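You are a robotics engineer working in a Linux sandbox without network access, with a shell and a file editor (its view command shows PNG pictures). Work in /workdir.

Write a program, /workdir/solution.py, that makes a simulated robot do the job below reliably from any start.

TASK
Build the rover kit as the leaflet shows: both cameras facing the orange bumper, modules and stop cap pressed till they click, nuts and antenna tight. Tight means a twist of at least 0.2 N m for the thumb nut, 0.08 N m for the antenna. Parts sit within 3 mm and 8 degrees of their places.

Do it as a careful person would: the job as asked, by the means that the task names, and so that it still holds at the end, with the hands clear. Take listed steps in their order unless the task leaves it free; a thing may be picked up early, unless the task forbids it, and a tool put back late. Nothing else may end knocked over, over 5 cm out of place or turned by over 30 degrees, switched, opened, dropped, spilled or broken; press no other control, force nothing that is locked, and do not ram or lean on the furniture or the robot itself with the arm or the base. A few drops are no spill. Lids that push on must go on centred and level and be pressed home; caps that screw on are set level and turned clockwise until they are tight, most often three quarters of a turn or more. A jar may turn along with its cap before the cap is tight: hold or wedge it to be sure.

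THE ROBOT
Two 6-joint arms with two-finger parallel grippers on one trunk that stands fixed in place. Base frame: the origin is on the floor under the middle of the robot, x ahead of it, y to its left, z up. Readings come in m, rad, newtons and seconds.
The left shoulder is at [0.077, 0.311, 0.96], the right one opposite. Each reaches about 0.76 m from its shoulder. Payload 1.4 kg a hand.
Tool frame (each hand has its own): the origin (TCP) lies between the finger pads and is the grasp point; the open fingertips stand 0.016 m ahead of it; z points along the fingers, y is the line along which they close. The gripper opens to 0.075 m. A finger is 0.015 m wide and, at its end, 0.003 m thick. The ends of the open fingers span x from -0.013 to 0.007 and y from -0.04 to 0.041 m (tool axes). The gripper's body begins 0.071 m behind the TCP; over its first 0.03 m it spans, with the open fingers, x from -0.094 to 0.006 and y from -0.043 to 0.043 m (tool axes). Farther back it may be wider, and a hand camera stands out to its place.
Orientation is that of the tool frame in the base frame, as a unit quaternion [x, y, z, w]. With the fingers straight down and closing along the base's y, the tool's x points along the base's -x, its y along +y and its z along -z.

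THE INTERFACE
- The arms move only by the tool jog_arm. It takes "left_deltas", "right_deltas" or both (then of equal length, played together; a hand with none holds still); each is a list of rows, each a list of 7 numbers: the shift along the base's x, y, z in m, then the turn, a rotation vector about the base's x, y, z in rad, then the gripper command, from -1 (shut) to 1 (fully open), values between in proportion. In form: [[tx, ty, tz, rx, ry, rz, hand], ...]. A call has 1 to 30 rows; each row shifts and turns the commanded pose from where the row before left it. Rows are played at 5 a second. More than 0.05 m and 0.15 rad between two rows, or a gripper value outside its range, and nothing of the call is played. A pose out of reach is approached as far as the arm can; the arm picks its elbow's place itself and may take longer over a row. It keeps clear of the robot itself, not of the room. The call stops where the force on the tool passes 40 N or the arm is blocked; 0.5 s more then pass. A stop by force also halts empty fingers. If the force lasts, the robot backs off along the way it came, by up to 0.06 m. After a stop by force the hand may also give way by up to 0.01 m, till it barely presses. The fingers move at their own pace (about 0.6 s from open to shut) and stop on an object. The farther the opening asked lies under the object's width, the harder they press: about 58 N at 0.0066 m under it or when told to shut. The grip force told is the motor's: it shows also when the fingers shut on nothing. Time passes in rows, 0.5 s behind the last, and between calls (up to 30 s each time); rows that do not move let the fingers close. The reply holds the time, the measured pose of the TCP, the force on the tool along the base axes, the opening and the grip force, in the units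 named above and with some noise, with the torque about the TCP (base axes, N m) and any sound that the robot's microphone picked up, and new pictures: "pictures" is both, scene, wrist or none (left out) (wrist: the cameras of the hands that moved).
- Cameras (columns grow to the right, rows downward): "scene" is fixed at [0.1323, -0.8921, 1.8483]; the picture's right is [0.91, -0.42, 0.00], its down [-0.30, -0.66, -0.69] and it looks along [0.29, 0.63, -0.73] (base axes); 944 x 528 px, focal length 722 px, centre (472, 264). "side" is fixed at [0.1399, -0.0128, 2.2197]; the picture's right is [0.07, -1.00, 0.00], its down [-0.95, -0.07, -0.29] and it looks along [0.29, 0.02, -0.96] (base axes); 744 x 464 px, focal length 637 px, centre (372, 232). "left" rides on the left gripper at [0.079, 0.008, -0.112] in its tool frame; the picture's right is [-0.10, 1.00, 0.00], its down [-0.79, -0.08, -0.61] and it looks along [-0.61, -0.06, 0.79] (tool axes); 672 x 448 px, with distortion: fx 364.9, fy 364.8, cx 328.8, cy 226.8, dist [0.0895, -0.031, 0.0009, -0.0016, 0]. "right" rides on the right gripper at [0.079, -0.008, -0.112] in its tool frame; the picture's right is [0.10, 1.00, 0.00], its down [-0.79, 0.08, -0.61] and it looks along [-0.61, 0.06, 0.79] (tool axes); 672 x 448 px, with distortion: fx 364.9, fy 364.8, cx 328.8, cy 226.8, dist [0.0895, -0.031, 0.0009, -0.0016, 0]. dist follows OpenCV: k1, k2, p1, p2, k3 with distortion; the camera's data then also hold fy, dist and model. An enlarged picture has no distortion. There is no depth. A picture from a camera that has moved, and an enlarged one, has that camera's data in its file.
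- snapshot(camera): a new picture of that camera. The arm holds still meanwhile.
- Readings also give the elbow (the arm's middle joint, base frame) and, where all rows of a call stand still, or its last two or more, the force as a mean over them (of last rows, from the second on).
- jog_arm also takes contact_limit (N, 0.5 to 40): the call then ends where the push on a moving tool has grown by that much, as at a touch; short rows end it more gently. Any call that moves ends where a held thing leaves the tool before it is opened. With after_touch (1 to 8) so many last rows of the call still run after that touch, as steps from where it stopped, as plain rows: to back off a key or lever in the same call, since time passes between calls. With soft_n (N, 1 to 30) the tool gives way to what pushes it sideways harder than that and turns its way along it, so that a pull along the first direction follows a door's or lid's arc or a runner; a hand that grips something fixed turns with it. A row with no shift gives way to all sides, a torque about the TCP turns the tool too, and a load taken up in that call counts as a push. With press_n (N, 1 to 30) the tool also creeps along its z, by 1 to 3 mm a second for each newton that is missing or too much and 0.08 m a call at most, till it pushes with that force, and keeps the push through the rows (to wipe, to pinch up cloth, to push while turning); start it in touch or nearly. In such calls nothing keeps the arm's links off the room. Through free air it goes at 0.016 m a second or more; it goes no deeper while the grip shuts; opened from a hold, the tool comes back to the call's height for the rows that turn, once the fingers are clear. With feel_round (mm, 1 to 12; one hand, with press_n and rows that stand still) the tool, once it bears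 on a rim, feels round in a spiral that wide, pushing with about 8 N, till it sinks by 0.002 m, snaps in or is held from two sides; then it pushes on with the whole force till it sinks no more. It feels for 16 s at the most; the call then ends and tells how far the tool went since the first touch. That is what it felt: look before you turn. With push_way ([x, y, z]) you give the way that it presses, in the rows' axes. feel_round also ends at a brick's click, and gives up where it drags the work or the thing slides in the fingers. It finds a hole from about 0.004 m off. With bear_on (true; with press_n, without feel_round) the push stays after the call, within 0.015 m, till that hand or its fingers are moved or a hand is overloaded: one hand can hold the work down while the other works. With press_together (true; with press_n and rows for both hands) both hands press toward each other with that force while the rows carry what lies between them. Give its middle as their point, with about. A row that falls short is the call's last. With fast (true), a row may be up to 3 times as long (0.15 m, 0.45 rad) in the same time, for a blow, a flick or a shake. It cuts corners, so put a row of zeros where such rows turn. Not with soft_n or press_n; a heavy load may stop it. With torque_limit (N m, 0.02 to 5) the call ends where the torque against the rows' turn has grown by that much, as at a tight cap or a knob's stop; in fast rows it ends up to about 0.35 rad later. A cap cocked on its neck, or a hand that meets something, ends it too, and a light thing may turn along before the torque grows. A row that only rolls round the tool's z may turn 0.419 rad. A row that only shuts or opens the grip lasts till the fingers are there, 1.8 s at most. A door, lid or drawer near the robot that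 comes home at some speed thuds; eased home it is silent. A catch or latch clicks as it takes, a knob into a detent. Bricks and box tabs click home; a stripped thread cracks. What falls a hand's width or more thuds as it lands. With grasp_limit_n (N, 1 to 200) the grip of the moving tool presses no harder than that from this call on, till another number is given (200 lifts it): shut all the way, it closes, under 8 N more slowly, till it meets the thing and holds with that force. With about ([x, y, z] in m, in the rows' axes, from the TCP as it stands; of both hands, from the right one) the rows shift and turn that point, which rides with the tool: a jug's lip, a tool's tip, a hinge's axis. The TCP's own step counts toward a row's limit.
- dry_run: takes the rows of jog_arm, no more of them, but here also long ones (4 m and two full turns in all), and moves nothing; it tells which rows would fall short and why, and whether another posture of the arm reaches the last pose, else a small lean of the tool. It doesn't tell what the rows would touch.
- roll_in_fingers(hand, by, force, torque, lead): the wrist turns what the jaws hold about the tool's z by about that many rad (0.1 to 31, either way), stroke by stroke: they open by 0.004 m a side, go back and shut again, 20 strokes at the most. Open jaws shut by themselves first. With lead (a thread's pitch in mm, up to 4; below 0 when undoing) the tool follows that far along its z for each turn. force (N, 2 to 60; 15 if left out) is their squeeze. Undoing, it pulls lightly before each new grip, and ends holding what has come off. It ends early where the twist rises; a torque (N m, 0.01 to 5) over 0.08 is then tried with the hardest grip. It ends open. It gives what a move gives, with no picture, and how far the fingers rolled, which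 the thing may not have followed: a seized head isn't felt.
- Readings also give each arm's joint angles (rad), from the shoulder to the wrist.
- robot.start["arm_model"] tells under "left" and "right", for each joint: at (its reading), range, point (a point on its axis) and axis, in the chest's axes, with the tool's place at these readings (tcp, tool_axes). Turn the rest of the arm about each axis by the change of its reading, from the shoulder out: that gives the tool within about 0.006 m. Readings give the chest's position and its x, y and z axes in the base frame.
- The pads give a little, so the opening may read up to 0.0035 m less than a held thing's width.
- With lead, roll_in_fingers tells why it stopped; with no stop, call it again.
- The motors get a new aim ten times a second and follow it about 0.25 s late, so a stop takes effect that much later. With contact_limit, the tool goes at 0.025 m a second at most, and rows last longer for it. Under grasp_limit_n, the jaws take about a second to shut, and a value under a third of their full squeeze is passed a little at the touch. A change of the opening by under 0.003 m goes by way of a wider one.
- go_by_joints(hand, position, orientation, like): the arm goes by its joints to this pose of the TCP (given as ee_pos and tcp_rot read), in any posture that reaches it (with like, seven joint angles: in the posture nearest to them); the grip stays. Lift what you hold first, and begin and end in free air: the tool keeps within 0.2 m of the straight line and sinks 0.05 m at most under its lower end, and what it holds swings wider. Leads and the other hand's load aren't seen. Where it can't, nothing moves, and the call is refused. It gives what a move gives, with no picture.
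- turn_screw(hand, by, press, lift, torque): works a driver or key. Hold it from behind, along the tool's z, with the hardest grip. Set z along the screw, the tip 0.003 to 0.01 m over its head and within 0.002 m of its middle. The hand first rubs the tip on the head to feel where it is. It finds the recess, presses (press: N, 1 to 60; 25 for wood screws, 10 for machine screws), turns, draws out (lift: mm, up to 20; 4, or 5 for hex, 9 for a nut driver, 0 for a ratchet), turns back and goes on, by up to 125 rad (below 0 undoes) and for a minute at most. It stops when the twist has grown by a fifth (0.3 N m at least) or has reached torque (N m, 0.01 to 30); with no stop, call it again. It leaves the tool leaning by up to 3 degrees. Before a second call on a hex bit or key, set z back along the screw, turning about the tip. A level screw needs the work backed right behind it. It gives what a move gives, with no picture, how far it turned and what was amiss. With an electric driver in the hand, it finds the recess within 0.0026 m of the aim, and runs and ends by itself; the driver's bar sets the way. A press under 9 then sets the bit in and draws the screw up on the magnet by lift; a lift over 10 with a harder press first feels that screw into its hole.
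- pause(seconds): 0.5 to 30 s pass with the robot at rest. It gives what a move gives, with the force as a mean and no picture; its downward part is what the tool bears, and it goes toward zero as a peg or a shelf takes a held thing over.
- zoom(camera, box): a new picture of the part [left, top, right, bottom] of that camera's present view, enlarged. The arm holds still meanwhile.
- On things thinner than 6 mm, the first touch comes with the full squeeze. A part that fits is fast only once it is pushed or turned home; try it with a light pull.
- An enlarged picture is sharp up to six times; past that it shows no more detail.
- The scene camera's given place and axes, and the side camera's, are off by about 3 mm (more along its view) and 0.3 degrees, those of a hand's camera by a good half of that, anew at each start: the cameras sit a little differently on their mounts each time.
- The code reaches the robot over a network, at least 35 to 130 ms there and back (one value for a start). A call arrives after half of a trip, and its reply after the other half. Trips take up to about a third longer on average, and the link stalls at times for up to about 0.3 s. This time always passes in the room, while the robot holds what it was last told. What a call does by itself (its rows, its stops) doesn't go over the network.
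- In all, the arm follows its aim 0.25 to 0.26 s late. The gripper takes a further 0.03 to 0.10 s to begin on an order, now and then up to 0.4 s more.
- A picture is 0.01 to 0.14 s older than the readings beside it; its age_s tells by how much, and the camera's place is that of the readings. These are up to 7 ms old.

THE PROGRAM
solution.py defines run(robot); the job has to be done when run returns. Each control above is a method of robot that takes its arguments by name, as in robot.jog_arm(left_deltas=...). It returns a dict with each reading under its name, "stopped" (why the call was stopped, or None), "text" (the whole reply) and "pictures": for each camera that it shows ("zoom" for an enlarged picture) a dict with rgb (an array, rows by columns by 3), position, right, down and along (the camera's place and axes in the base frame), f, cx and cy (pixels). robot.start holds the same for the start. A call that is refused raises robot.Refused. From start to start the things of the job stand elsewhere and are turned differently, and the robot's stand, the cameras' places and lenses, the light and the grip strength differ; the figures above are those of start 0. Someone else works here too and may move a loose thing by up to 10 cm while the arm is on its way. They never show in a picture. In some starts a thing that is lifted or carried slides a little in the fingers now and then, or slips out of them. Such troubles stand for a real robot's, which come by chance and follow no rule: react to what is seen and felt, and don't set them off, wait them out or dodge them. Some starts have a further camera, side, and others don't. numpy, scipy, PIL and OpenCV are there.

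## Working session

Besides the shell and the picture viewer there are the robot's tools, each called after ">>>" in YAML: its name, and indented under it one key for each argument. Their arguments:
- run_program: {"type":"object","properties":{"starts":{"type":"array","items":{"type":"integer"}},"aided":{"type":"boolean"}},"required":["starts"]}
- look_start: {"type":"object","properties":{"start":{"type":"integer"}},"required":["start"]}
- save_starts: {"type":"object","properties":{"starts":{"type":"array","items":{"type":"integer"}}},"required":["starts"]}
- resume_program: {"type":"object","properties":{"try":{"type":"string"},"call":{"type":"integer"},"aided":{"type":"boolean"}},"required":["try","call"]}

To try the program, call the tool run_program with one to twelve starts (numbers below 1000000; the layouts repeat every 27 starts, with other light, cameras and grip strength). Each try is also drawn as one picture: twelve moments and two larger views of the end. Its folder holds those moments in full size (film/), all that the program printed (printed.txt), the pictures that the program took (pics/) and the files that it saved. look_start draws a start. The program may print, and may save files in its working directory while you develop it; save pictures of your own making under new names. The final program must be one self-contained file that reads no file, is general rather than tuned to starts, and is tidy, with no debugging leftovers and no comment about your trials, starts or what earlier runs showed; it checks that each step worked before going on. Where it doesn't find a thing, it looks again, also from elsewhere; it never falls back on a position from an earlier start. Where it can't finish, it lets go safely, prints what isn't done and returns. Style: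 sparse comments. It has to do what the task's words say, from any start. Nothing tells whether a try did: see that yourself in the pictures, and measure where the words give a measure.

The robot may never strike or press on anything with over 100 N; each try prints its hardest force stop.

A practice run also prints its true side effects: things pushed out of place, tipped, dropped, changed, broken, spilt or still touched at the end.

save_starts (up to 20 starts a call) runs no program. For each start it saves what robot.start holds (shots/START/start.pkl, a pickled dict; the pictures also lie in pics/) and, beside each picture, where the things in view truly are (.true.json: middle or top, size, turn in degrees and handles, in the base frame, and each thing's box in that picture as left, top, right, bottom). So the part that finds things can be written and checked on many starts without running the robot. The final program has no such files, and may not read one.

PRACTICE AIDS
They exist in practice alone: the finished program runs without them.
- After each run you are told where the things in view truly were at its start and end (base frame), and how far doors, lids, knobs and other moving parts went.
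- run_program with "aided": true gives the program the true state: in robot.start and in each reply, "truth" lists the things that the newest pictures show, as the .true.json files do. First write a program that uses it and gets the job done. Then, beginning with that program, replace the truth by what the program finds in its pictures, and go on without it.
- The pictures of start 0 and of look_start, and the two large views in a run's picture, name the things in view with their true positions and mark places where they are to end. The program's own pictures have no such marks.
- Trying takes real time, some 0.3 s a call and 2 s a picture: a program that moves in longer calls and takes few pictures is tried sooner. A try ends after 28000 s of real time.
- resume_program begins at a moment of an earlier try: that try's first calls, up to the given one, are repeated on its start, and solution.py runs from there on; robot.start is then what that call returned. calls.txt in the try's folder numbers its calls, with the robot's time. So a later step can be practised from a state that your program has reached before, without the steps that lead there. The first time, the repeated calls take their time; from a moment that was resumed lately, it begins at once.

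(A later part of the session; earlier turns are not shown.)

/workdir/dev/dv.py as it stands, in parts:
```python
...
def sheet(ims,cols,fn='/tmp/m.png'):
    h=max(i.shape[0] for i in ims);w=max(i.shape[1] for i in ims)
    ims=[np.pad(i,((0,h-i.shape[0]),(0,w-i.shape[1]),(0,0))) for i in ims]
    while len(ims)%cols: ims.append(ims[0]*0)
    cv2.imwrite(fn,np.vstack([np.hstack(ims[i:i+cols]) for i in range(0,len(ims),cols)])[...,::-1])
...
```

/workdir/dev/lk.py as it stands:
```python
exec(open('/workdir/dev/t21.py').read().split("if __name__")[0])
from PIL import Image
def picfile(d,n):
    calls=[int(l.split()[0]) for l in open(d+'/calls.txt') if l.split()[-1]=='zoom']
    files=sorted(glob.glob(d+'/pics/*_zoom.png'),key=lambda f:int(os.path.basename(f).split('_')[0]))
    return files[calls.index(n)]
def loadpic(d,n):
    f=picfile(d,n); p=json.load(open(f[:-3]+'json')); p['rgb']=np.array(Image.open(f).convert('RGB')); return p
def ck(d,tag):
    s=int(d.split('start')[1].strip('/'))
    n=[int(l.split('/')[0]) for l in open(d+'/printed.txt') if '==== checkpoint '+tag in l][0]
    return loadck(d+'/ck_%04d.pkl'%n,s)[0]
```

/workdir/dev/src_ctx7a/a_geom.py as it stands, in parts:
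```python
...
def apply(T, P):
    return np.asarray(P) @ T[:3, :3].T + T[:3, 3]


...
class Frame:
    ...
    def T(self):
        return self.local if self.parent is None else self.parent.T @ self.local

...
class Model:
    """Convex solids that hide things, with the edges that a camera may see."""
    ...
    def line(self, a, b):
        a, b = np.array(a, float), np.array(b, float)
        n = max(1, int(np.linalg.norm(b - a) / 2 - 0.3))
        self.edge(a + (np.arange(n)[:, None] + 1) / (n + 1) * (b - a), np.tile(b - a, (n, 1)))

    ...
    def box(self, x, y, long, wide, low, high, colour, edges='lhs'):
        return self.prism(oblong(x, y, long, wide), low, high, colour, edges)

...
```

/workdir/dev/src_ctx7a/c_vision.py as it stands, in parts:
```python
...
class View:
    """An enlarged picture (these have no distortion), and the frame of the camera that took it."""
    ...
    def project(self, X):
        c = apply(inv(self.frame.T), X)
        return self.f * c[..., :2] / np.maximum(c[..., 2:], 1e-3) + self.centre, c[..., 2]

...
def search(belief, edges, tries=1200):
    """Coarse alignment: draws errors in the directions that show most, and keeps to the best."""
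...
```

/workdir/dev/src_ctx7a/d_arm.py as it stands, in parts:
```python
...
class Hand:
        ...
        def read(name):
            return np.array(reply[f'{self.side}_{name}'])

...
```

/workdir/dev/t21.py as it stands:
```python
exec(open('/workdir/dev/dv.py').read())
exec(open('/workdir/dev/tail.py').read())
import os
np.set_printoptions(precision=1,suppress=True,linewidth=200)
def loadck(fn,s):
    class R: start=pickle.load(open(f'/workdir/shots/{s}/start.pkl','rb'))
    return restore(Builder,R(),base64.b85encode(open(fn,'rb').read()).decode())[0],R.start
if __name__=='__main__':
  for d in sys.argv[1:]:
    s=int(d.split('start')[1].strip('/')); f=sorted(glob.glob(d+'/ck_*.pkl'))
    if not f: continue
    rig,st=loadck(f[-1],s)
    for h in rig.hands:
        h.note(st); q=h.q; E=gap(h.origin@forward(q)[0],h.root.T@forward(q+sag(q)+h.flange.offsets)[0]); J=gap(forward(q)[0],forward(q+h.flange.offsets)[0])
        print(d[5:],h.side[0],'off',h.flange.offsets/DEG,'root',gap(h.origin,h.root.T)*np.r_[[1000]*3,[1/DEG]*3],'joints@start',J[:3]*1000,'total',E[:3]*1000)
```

View /tmp/m.jpg

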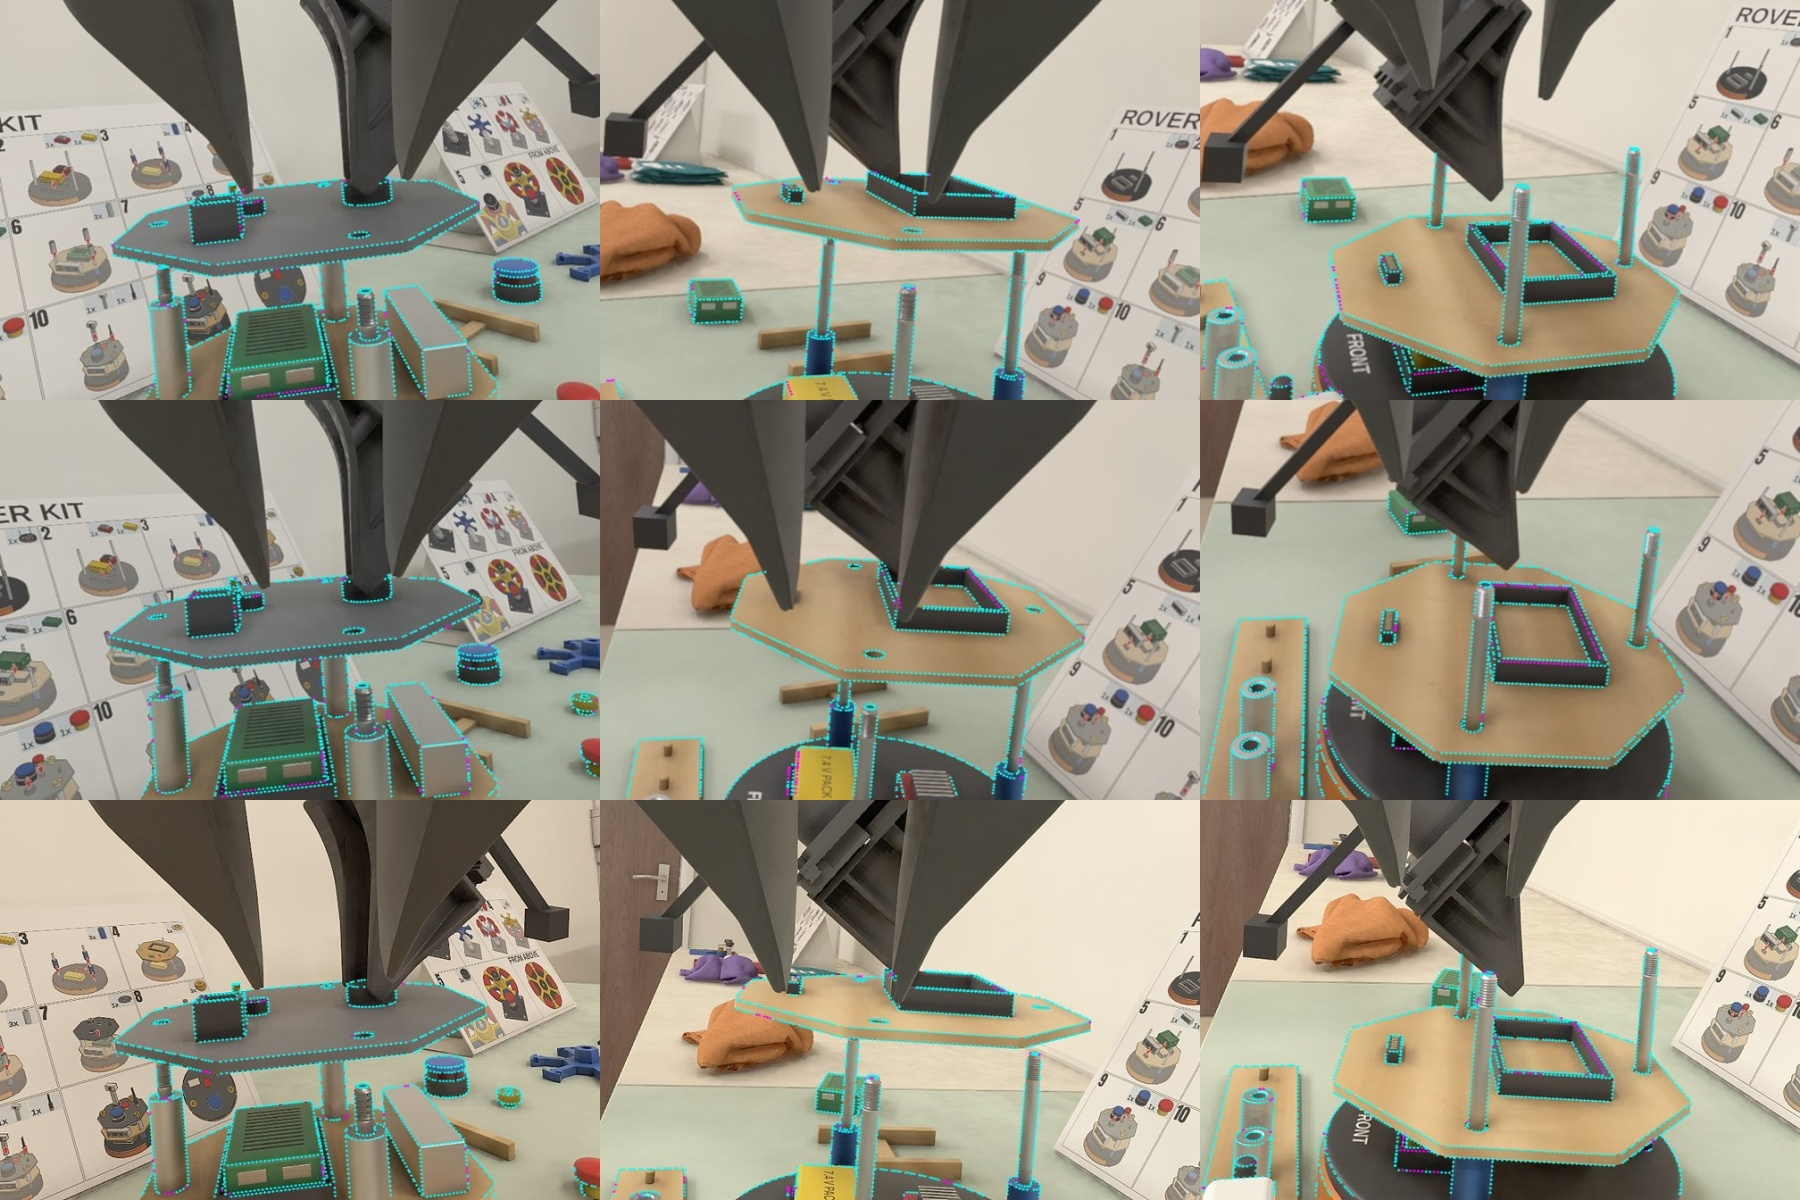

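```bash
cd /workdir/runs; cat > /tmp/l.py <<'E'
exec(open('/workdir/dev/lk.py').read())
ims=[]
for s,n in ((7,263),(8,234),(16,219)):
    d=f'/workdir/runs/023_start{s}'; rig=ck(d,'8')
    v=View(loadpic(d,n),rig.cameras['right'].frame); k=4
    im=cv2.resize((255*(v.rgb/255.)**0.6).astype(np.uint8),None,fx=k,fy=k,interpolation=cv2.INTER_CUBIC)
    h=rig.left
    def wire(T,solid,col):
        for pair in solid.rims:
            uv=(v.project(apply(T,solid.corners[pair]))[0]+0.5)*k
            cv2.line(im,tuple(uv[0].astype(int)),tuple(uv[1].astype(int)),col,1,cv2.LINE_AA)
    for so in h.tool.model.solids: wire(h.T,so,(0,255,255))
    cube=Model().box(0,0,24,24,-27,-3,None,'')
    wire(h.T@h.mount,cube.solids[0],(255,0,255))
    ims.append(im[:260*k,:400*k][::1] if False else im[::-1,::-1][:250*k,:400*k])
    print(apply(h.mount,cube.corners).min(0)*1000,apply(h.mount,cube.corners).max(0)*1000)
sheet([cv2.resize(i,None,fx=0.6,fy=0.6,interpolation=cv2.INTER_AREA) for i in ims],2)
E
OMP_NUM_THREADS=1 python3 /tmp/l.py
```

```text
[  70.7   -5.3 -141.8] [ 106.6   21.8 -108. ]
[  70.6   -3.9 -141.7] [ 106.4   23.2 -108. ]
[  69.2   -4.5 -141.6] [ 105.1   22.7 -107.8]
```

View /tmp/m.png

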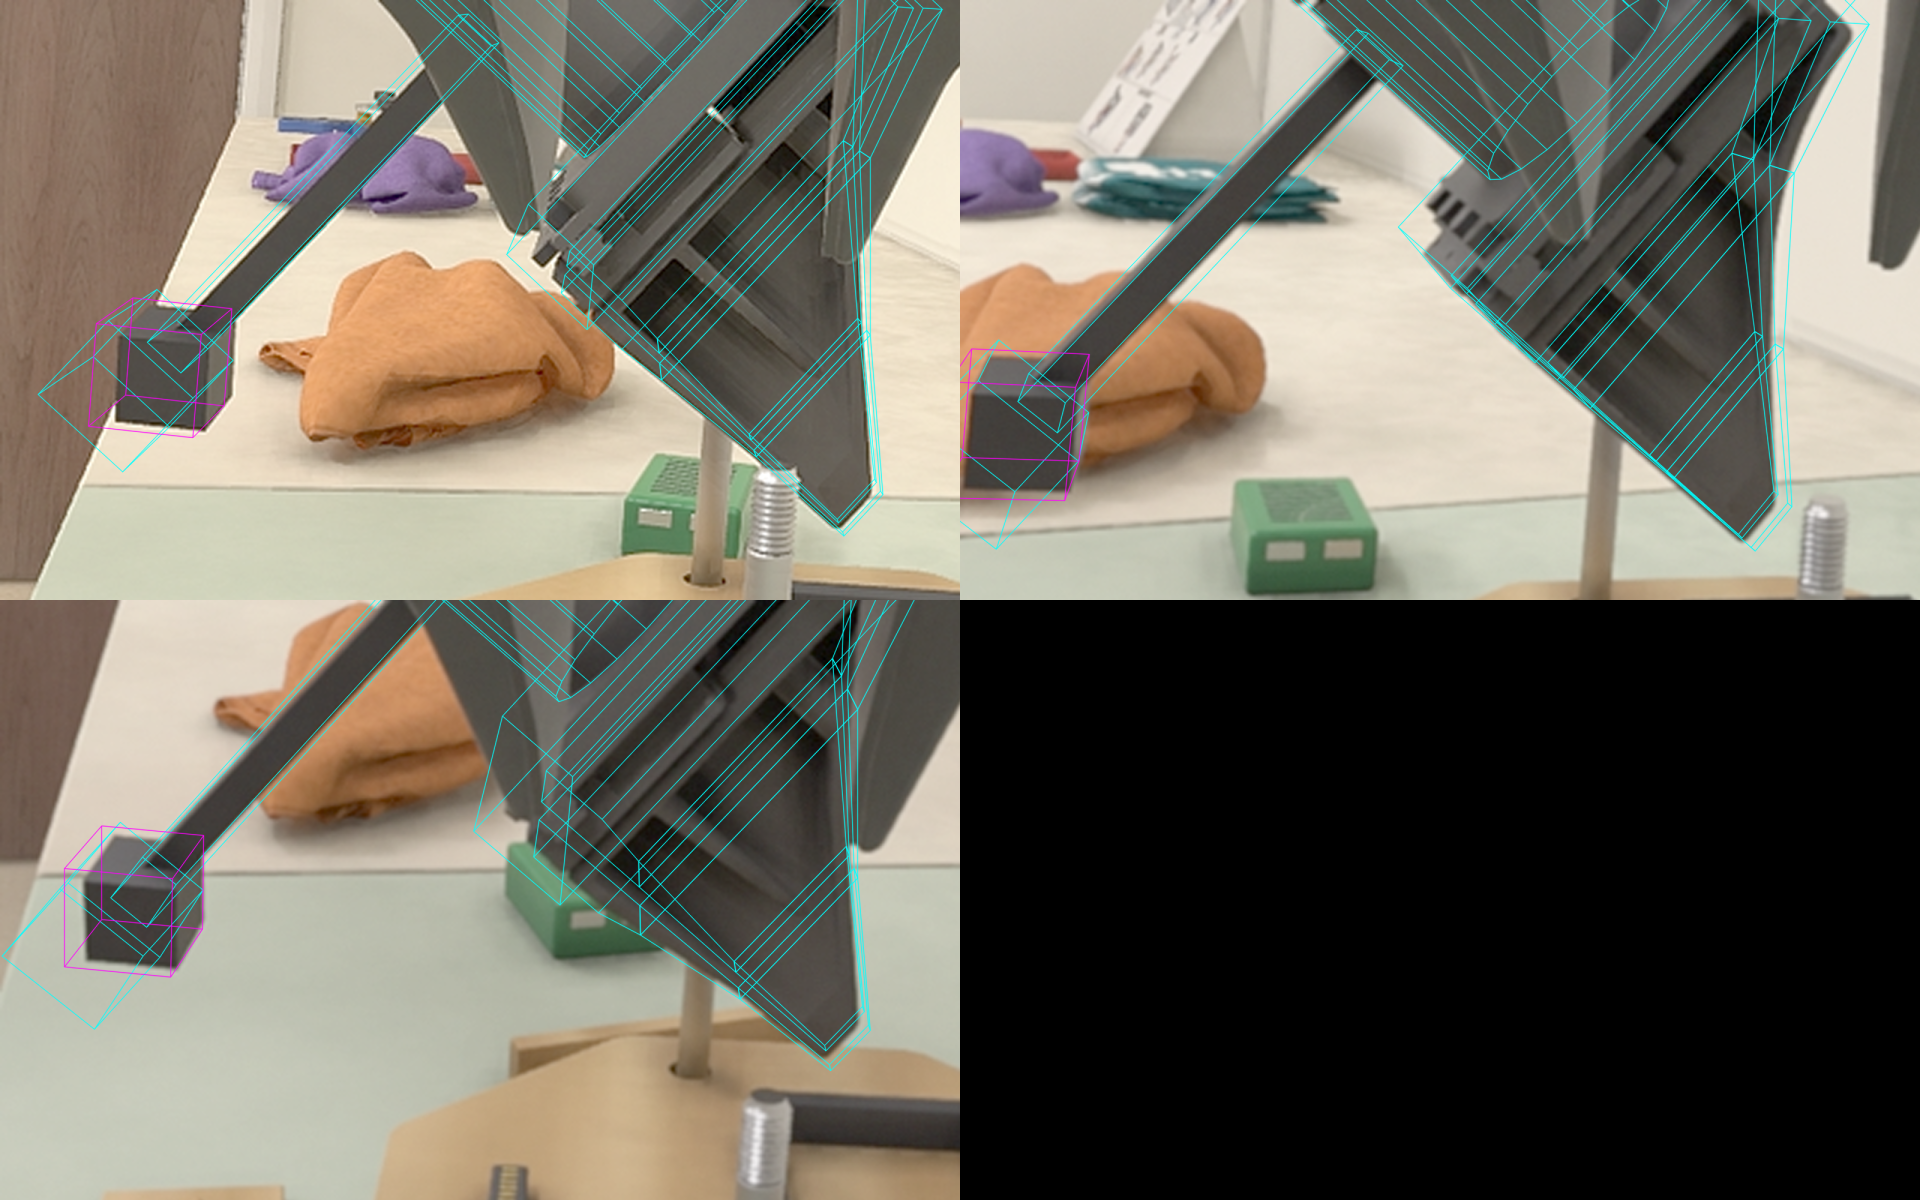

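```bash
cd /workdir/runs; cat > /tmp/sc.py <<'E'
import sys,re
def steps(fn):
    cur=None;d={}
    for l in open(fn):
        if '==== checkpoint' in l: cur=l.split('checkpoint ')[1].strip(); d[cur]=[]
        elif cur: d[cur].append(l)
    return d
def brief(lines):
    o=[]
    for l in lines:
        if 'ARC' in l: o.append(l.split(' ',1)[1].strip())
        elif 'track' in l:
            m=re.search(r'moved (\S+) (\S+).*off (\S+) (\S+) (\S+)',l)
            if m: o.append(m.group(5))
        elif '>>' in l: o.append('S'+(re.search(r'row (\d+)',l).group(1) if 'row' in l else l.strip())+('T' if 'torque' in l else 'B'))
        elif 'grip w' in l: o.append('G')
        elif 'push' in l: o.append('(%s M%s)'%(l.split()[11],re.search(r'M \[(.*?)\]',l).group(1).split(', ')[2]))
    return o
if __name__=='__main__':
  for d in sys.argv[2:]:
    for k,v in steps(d+'/printed.txt').items():
        if sys.argv[1] in k and any('SCREW' in l for l in v):
            i=[n for n,l in enumerate(v) if 'SCREW' in l][0]
            o=brief(v[i:]); print(d[-7:],k,len(o),'stops',sum(x[0]=='S' for x in o),'|',' '.join(o[-19:]))
E
python3 /tmp/sc.py nut 023_start{30,14,8,15,13,6,16,7}; cp /tmp/sc.py ../dev/sc.py
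for s in 30 14 4 8 15 13 6 16 7; do echo -n "== $s "; for k in "2 driver" "8 stereo" "18 stop" "19 lidar"; do echo -n " [$k] ";  sed -n "/checkpoint $k/,/checkpoint/p" 023_start$s/printed.txt | grep -A1 "heard\|> TAP" | grep -o "snap\|pop\|click\|TAP\|push \[[^]]*\]" | tr -s ' ' | tr '\n' ' '; done; echo; done
```

```text
start30 15 nut 29 stops 2 | 3.9 3.4 2.9 2.4 1.9 1.5 1.0 0.5 0.1 G (0.6 M0.12) G S13T (33.7 M0.0) -0.1 G S3T (53.8 M-0.07) G
start30 16 nut 32 stops 2 | 2.6 2.2 1.6 1.1 0.7 0.2 G (0.6 M0.02) G (0.9 M0.08) -0.1 G S15T (29.7 M-0.02) -0.2 G S7T (46.1 M-0.03) G
start30 17 nut 21 stops 3 | 7.5 7.4 6.5 5.4 4.5 3.6 2.6 1.6 0.8 S26T -0.1 G S11T (40.6 M0.18) -0.2 G S9T (44.5 M-0.01) G
start14 15 nut 50 stops 0 | 1.2 1.1 ARC left 8 7..-49 tilt 56 ARC right 0 1.2 1.2 1.2 1.0 ARC left 8 7..-49 tilt 56 ARC right 0 1.2 1.2 1.2 1.1 ARC left 8 7..-49 tilt 56 ARC right 0 1.2 1.2 1.2
start14 16 nut 30 stops 2 | 2.8 2.2 1.7 1.1 0.5 0.0 G (0.4 M0.11) G (1.1 M0.16) -0.3 G S17T (25.9 M0.02) -0.3 G S3T (54.9 M0.02) G
start14 17 nut 20 stops 2 | ARC right 14 89..-15 tilt 62 7.4 7.4 6.4 5.5 4.6 3.6 2.7 1.7 0.8 -0.1 G S11T (37.9 M0.02) -0.1 G S3T (55.8 M-0.04) G
_start8 15 nut 50 stops 7 | S3T (55.0 M0.07) 1.0 G S3T (55.2 M0.06) 1.6 G S3T (55.0 M0.06) 1.2 G S3T (55.3 M0.01) 1.0 G S3T (55.2 M0.0) G
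_start8 16 nut 28 stops 2 | 4.7 4.2 3.7 3.2 2.7 2.3 1.7 1.3 0.8 0.3 -0.1 G S19T (22.7 M0.02) -0.1 G S3T (55.3 M-0.02) G
_start8 17 nut 20 stops 2 | ARC right 15 93..-19 tilt 62 7.5 7.5 6.6 5.6 4.6 3.8 2.8 1.9 1.0 0.0 G S9T (41.9 M-0.01) -0.1 G S9T (41.7 M0.04) G
start15 15 nut 26 stops 2 | 5.0 4.4 3.7 3.1 2.5 1.9 1.3 0.6 0.0 G (1.0 M0.14) G S9T (42.6 M0.02) -0.1 G S5T (49.3 M0.02) G
start15 16 nut 32 stops 2 | 1.9 1.3 0.8 0.2 G (0.4 M0.09) G (0.9 M0.08) -0.2 G (1.1 M0.11) G S7T (47.2 M-0.09) -0.2 G S8T (46.8 M-0.07) G
start15 17 nut 21 stops 3 | 7.4 7.5 6.6 5.6 4.5 3.5 2.4 1.4 0.4 S17T 0.1 G S14T (34.5 M-0.01) 0.1 G S3T (55.1 M-0.18) G
start13 15 nut 29 stops 2 | 3.8 3.3 2.8 2.4 1.9 1.4 0.9 0.4 -0.1 G (1.9 M0.25) G S9T (43.0 M-0.11) -0.2 G S9T (42.5 M0.0) G
start13 16 nut 32 stops 2 | 2.4 2.0 1.5 1.0 0.5 0.0 G (0.6 M0.09) G (0.6 M0.12) -0.2 G S13T (33.3 M-0.07) -0.3 G S3T (55.2 M0.01) G
start13 17 nut 21 stops 3 | 7.3 7.3 6.4 5.4 4.4 3.4 2.5 1.5 0.5 S14T -0.2 G S9T (42.1 M0.0) -0.3 G S3T (54.6 M0.0) G
_start6 15 nut 31 stops 2 | 2.3 1.8 1.4 0.8 0.4 -0.1 G (0.3 M0.07) G (1.5 M0.4) -0.3 G S3T (53.2 M-0.03) -0.3 G S3T (53.4 M-0.09) G
_start6 16 nut 30 stops 2 | 2.7 2.1 1.6 1.0 0.4 -0.1 G (0.6 M0.07) G (1.4 M0.13) -0.4 G S13T (35.4 M-0.06) -0.4 G S3T (54.6 M-0.04) G
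_start6 17 nut 21 stops 3 | 7.4 7.4 6.4 5.4 4.6 3.6 2.7 1.7 0.8 S23T -0.0 G S8T (45.8 M0.06) -0.1 G S3T (53.9 M-0.01) G
start16 15 nut 30 stops 2 | 2.8 2.3 1.7 1.2 0.6 0.1 G (0.3 M0.04) G (0.8 M0.12) -0.2 G S23T (15.7 M0.01) -0.3 G S3T (55.7 M0.11) G
start16 16 nut 30 stops 2 | 2.6 2.1 1.6 1.0 0.3 -0.1 G (0.7 M0.12) G (1.6 M0.21) -0.5 G S12T (36.8 M0.07) -0.4 G S12T (35.6 M0.01) G
start16 17 nut 21 stops 3 | 7.3 7.3 6.4 5.4 4.5 3.6 2.6 1.7 0.8 S22T 0.0 G S10T (40.2 M0.0) -0.1 G S3T (52.4 M0.04) G
_start7 15 nut 27 stops 3 | 4.5 4.0 3.5 2.9 2.4 1.8 1.3 0.7 0.2 S12T -0.1 G S3T (53.2 M-0.07) -0.1 G S4T (52.1 M-0.08) G
_start7 16 nut 24 stops 2 | 6.0 5.3 4.7 4.1 3.4 2.8 2.2 1.5 0.9 0.3 -0.3 G S16T (28.2 M0.11) -0.3 G S3T (55.4 M-0.05) G
_start7 17 nut 21 stops 3 | 7.5 7.3 6.4 5.5 4.5 3.6 2.6 1.7 0.8 S23T 0.0 G S7T (46.5 M0.06) -0.1 G S5T (50.0 M-0.03) G
== 30  [2 driver] snap push [ 0. 0. -3.5]  [8 stereo] TAP snap push [ 0 0 -4]  [18 stop] snap  [19 lidar] snap push [ 0 0 -2] 
== 14  [2 driver] snap push [ 0 0 -2]  [8 stereo] TAP snap push [ 0. 0. -2.]  [18 stop] TAP snap push [ 0 0 -10]  [19 lidar] snap push [ 0. 0. -3.5] 
== 4  [2 driver] snap push [ 0 0 -2]  [8 stereo] snap push [ 0. 0. -0.4]  [18 stop] TAP snap push [ 0 0 -10]  [19 lidar] snap push [ 0 0 -6] 
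== 8  [2 driver] snap push [ 0 0 -2]  [8 stereo] snap push [ 0. 0. -3.5]  [18 stop] TAP snap push [ 0 0 -10]  [19 lidar] snap push [ 0 0 -2] 
== 15  [2 driver] snap push [ 0. 0. -1.4]  [8 stereo] TAP snap push [ 0. 0. -2.]  [18 stop] snap  [19 lidar] 
== 13  [2 driver] snap push [ 0. 0. -3.5]  [8 stereo] TAP snap push [ 0. 0. -2.]  [18 stop] TAP snap push [ 0 0 -8]  [19 lidar] snap push [ 0. 0. -3.5] 
== 6  [2 driver] snap push [ 0. 0. -3.5]  [8 stereo] TAP snap push [ 0 0 -4]  [18 stop] TAP snap push [ 0 0 -10]  [19 lidar] snap push [ 0 0 -6] 
== 16  [2 driver] snap push [ 0 0 -2]  [8 stereo] TAP snap push [ 0. 0. -2.]  [18 stop] TAP snap  [19 lidar] snap push [ 0 0 -6] 
== 7  [2 driver] snap push [ 0 0 -2]  [8 stereo] TAP snap push [ 0. 0. -2.]  [18 stop] snap  [19 lidar] snap push [ 0 0 -2] 
```

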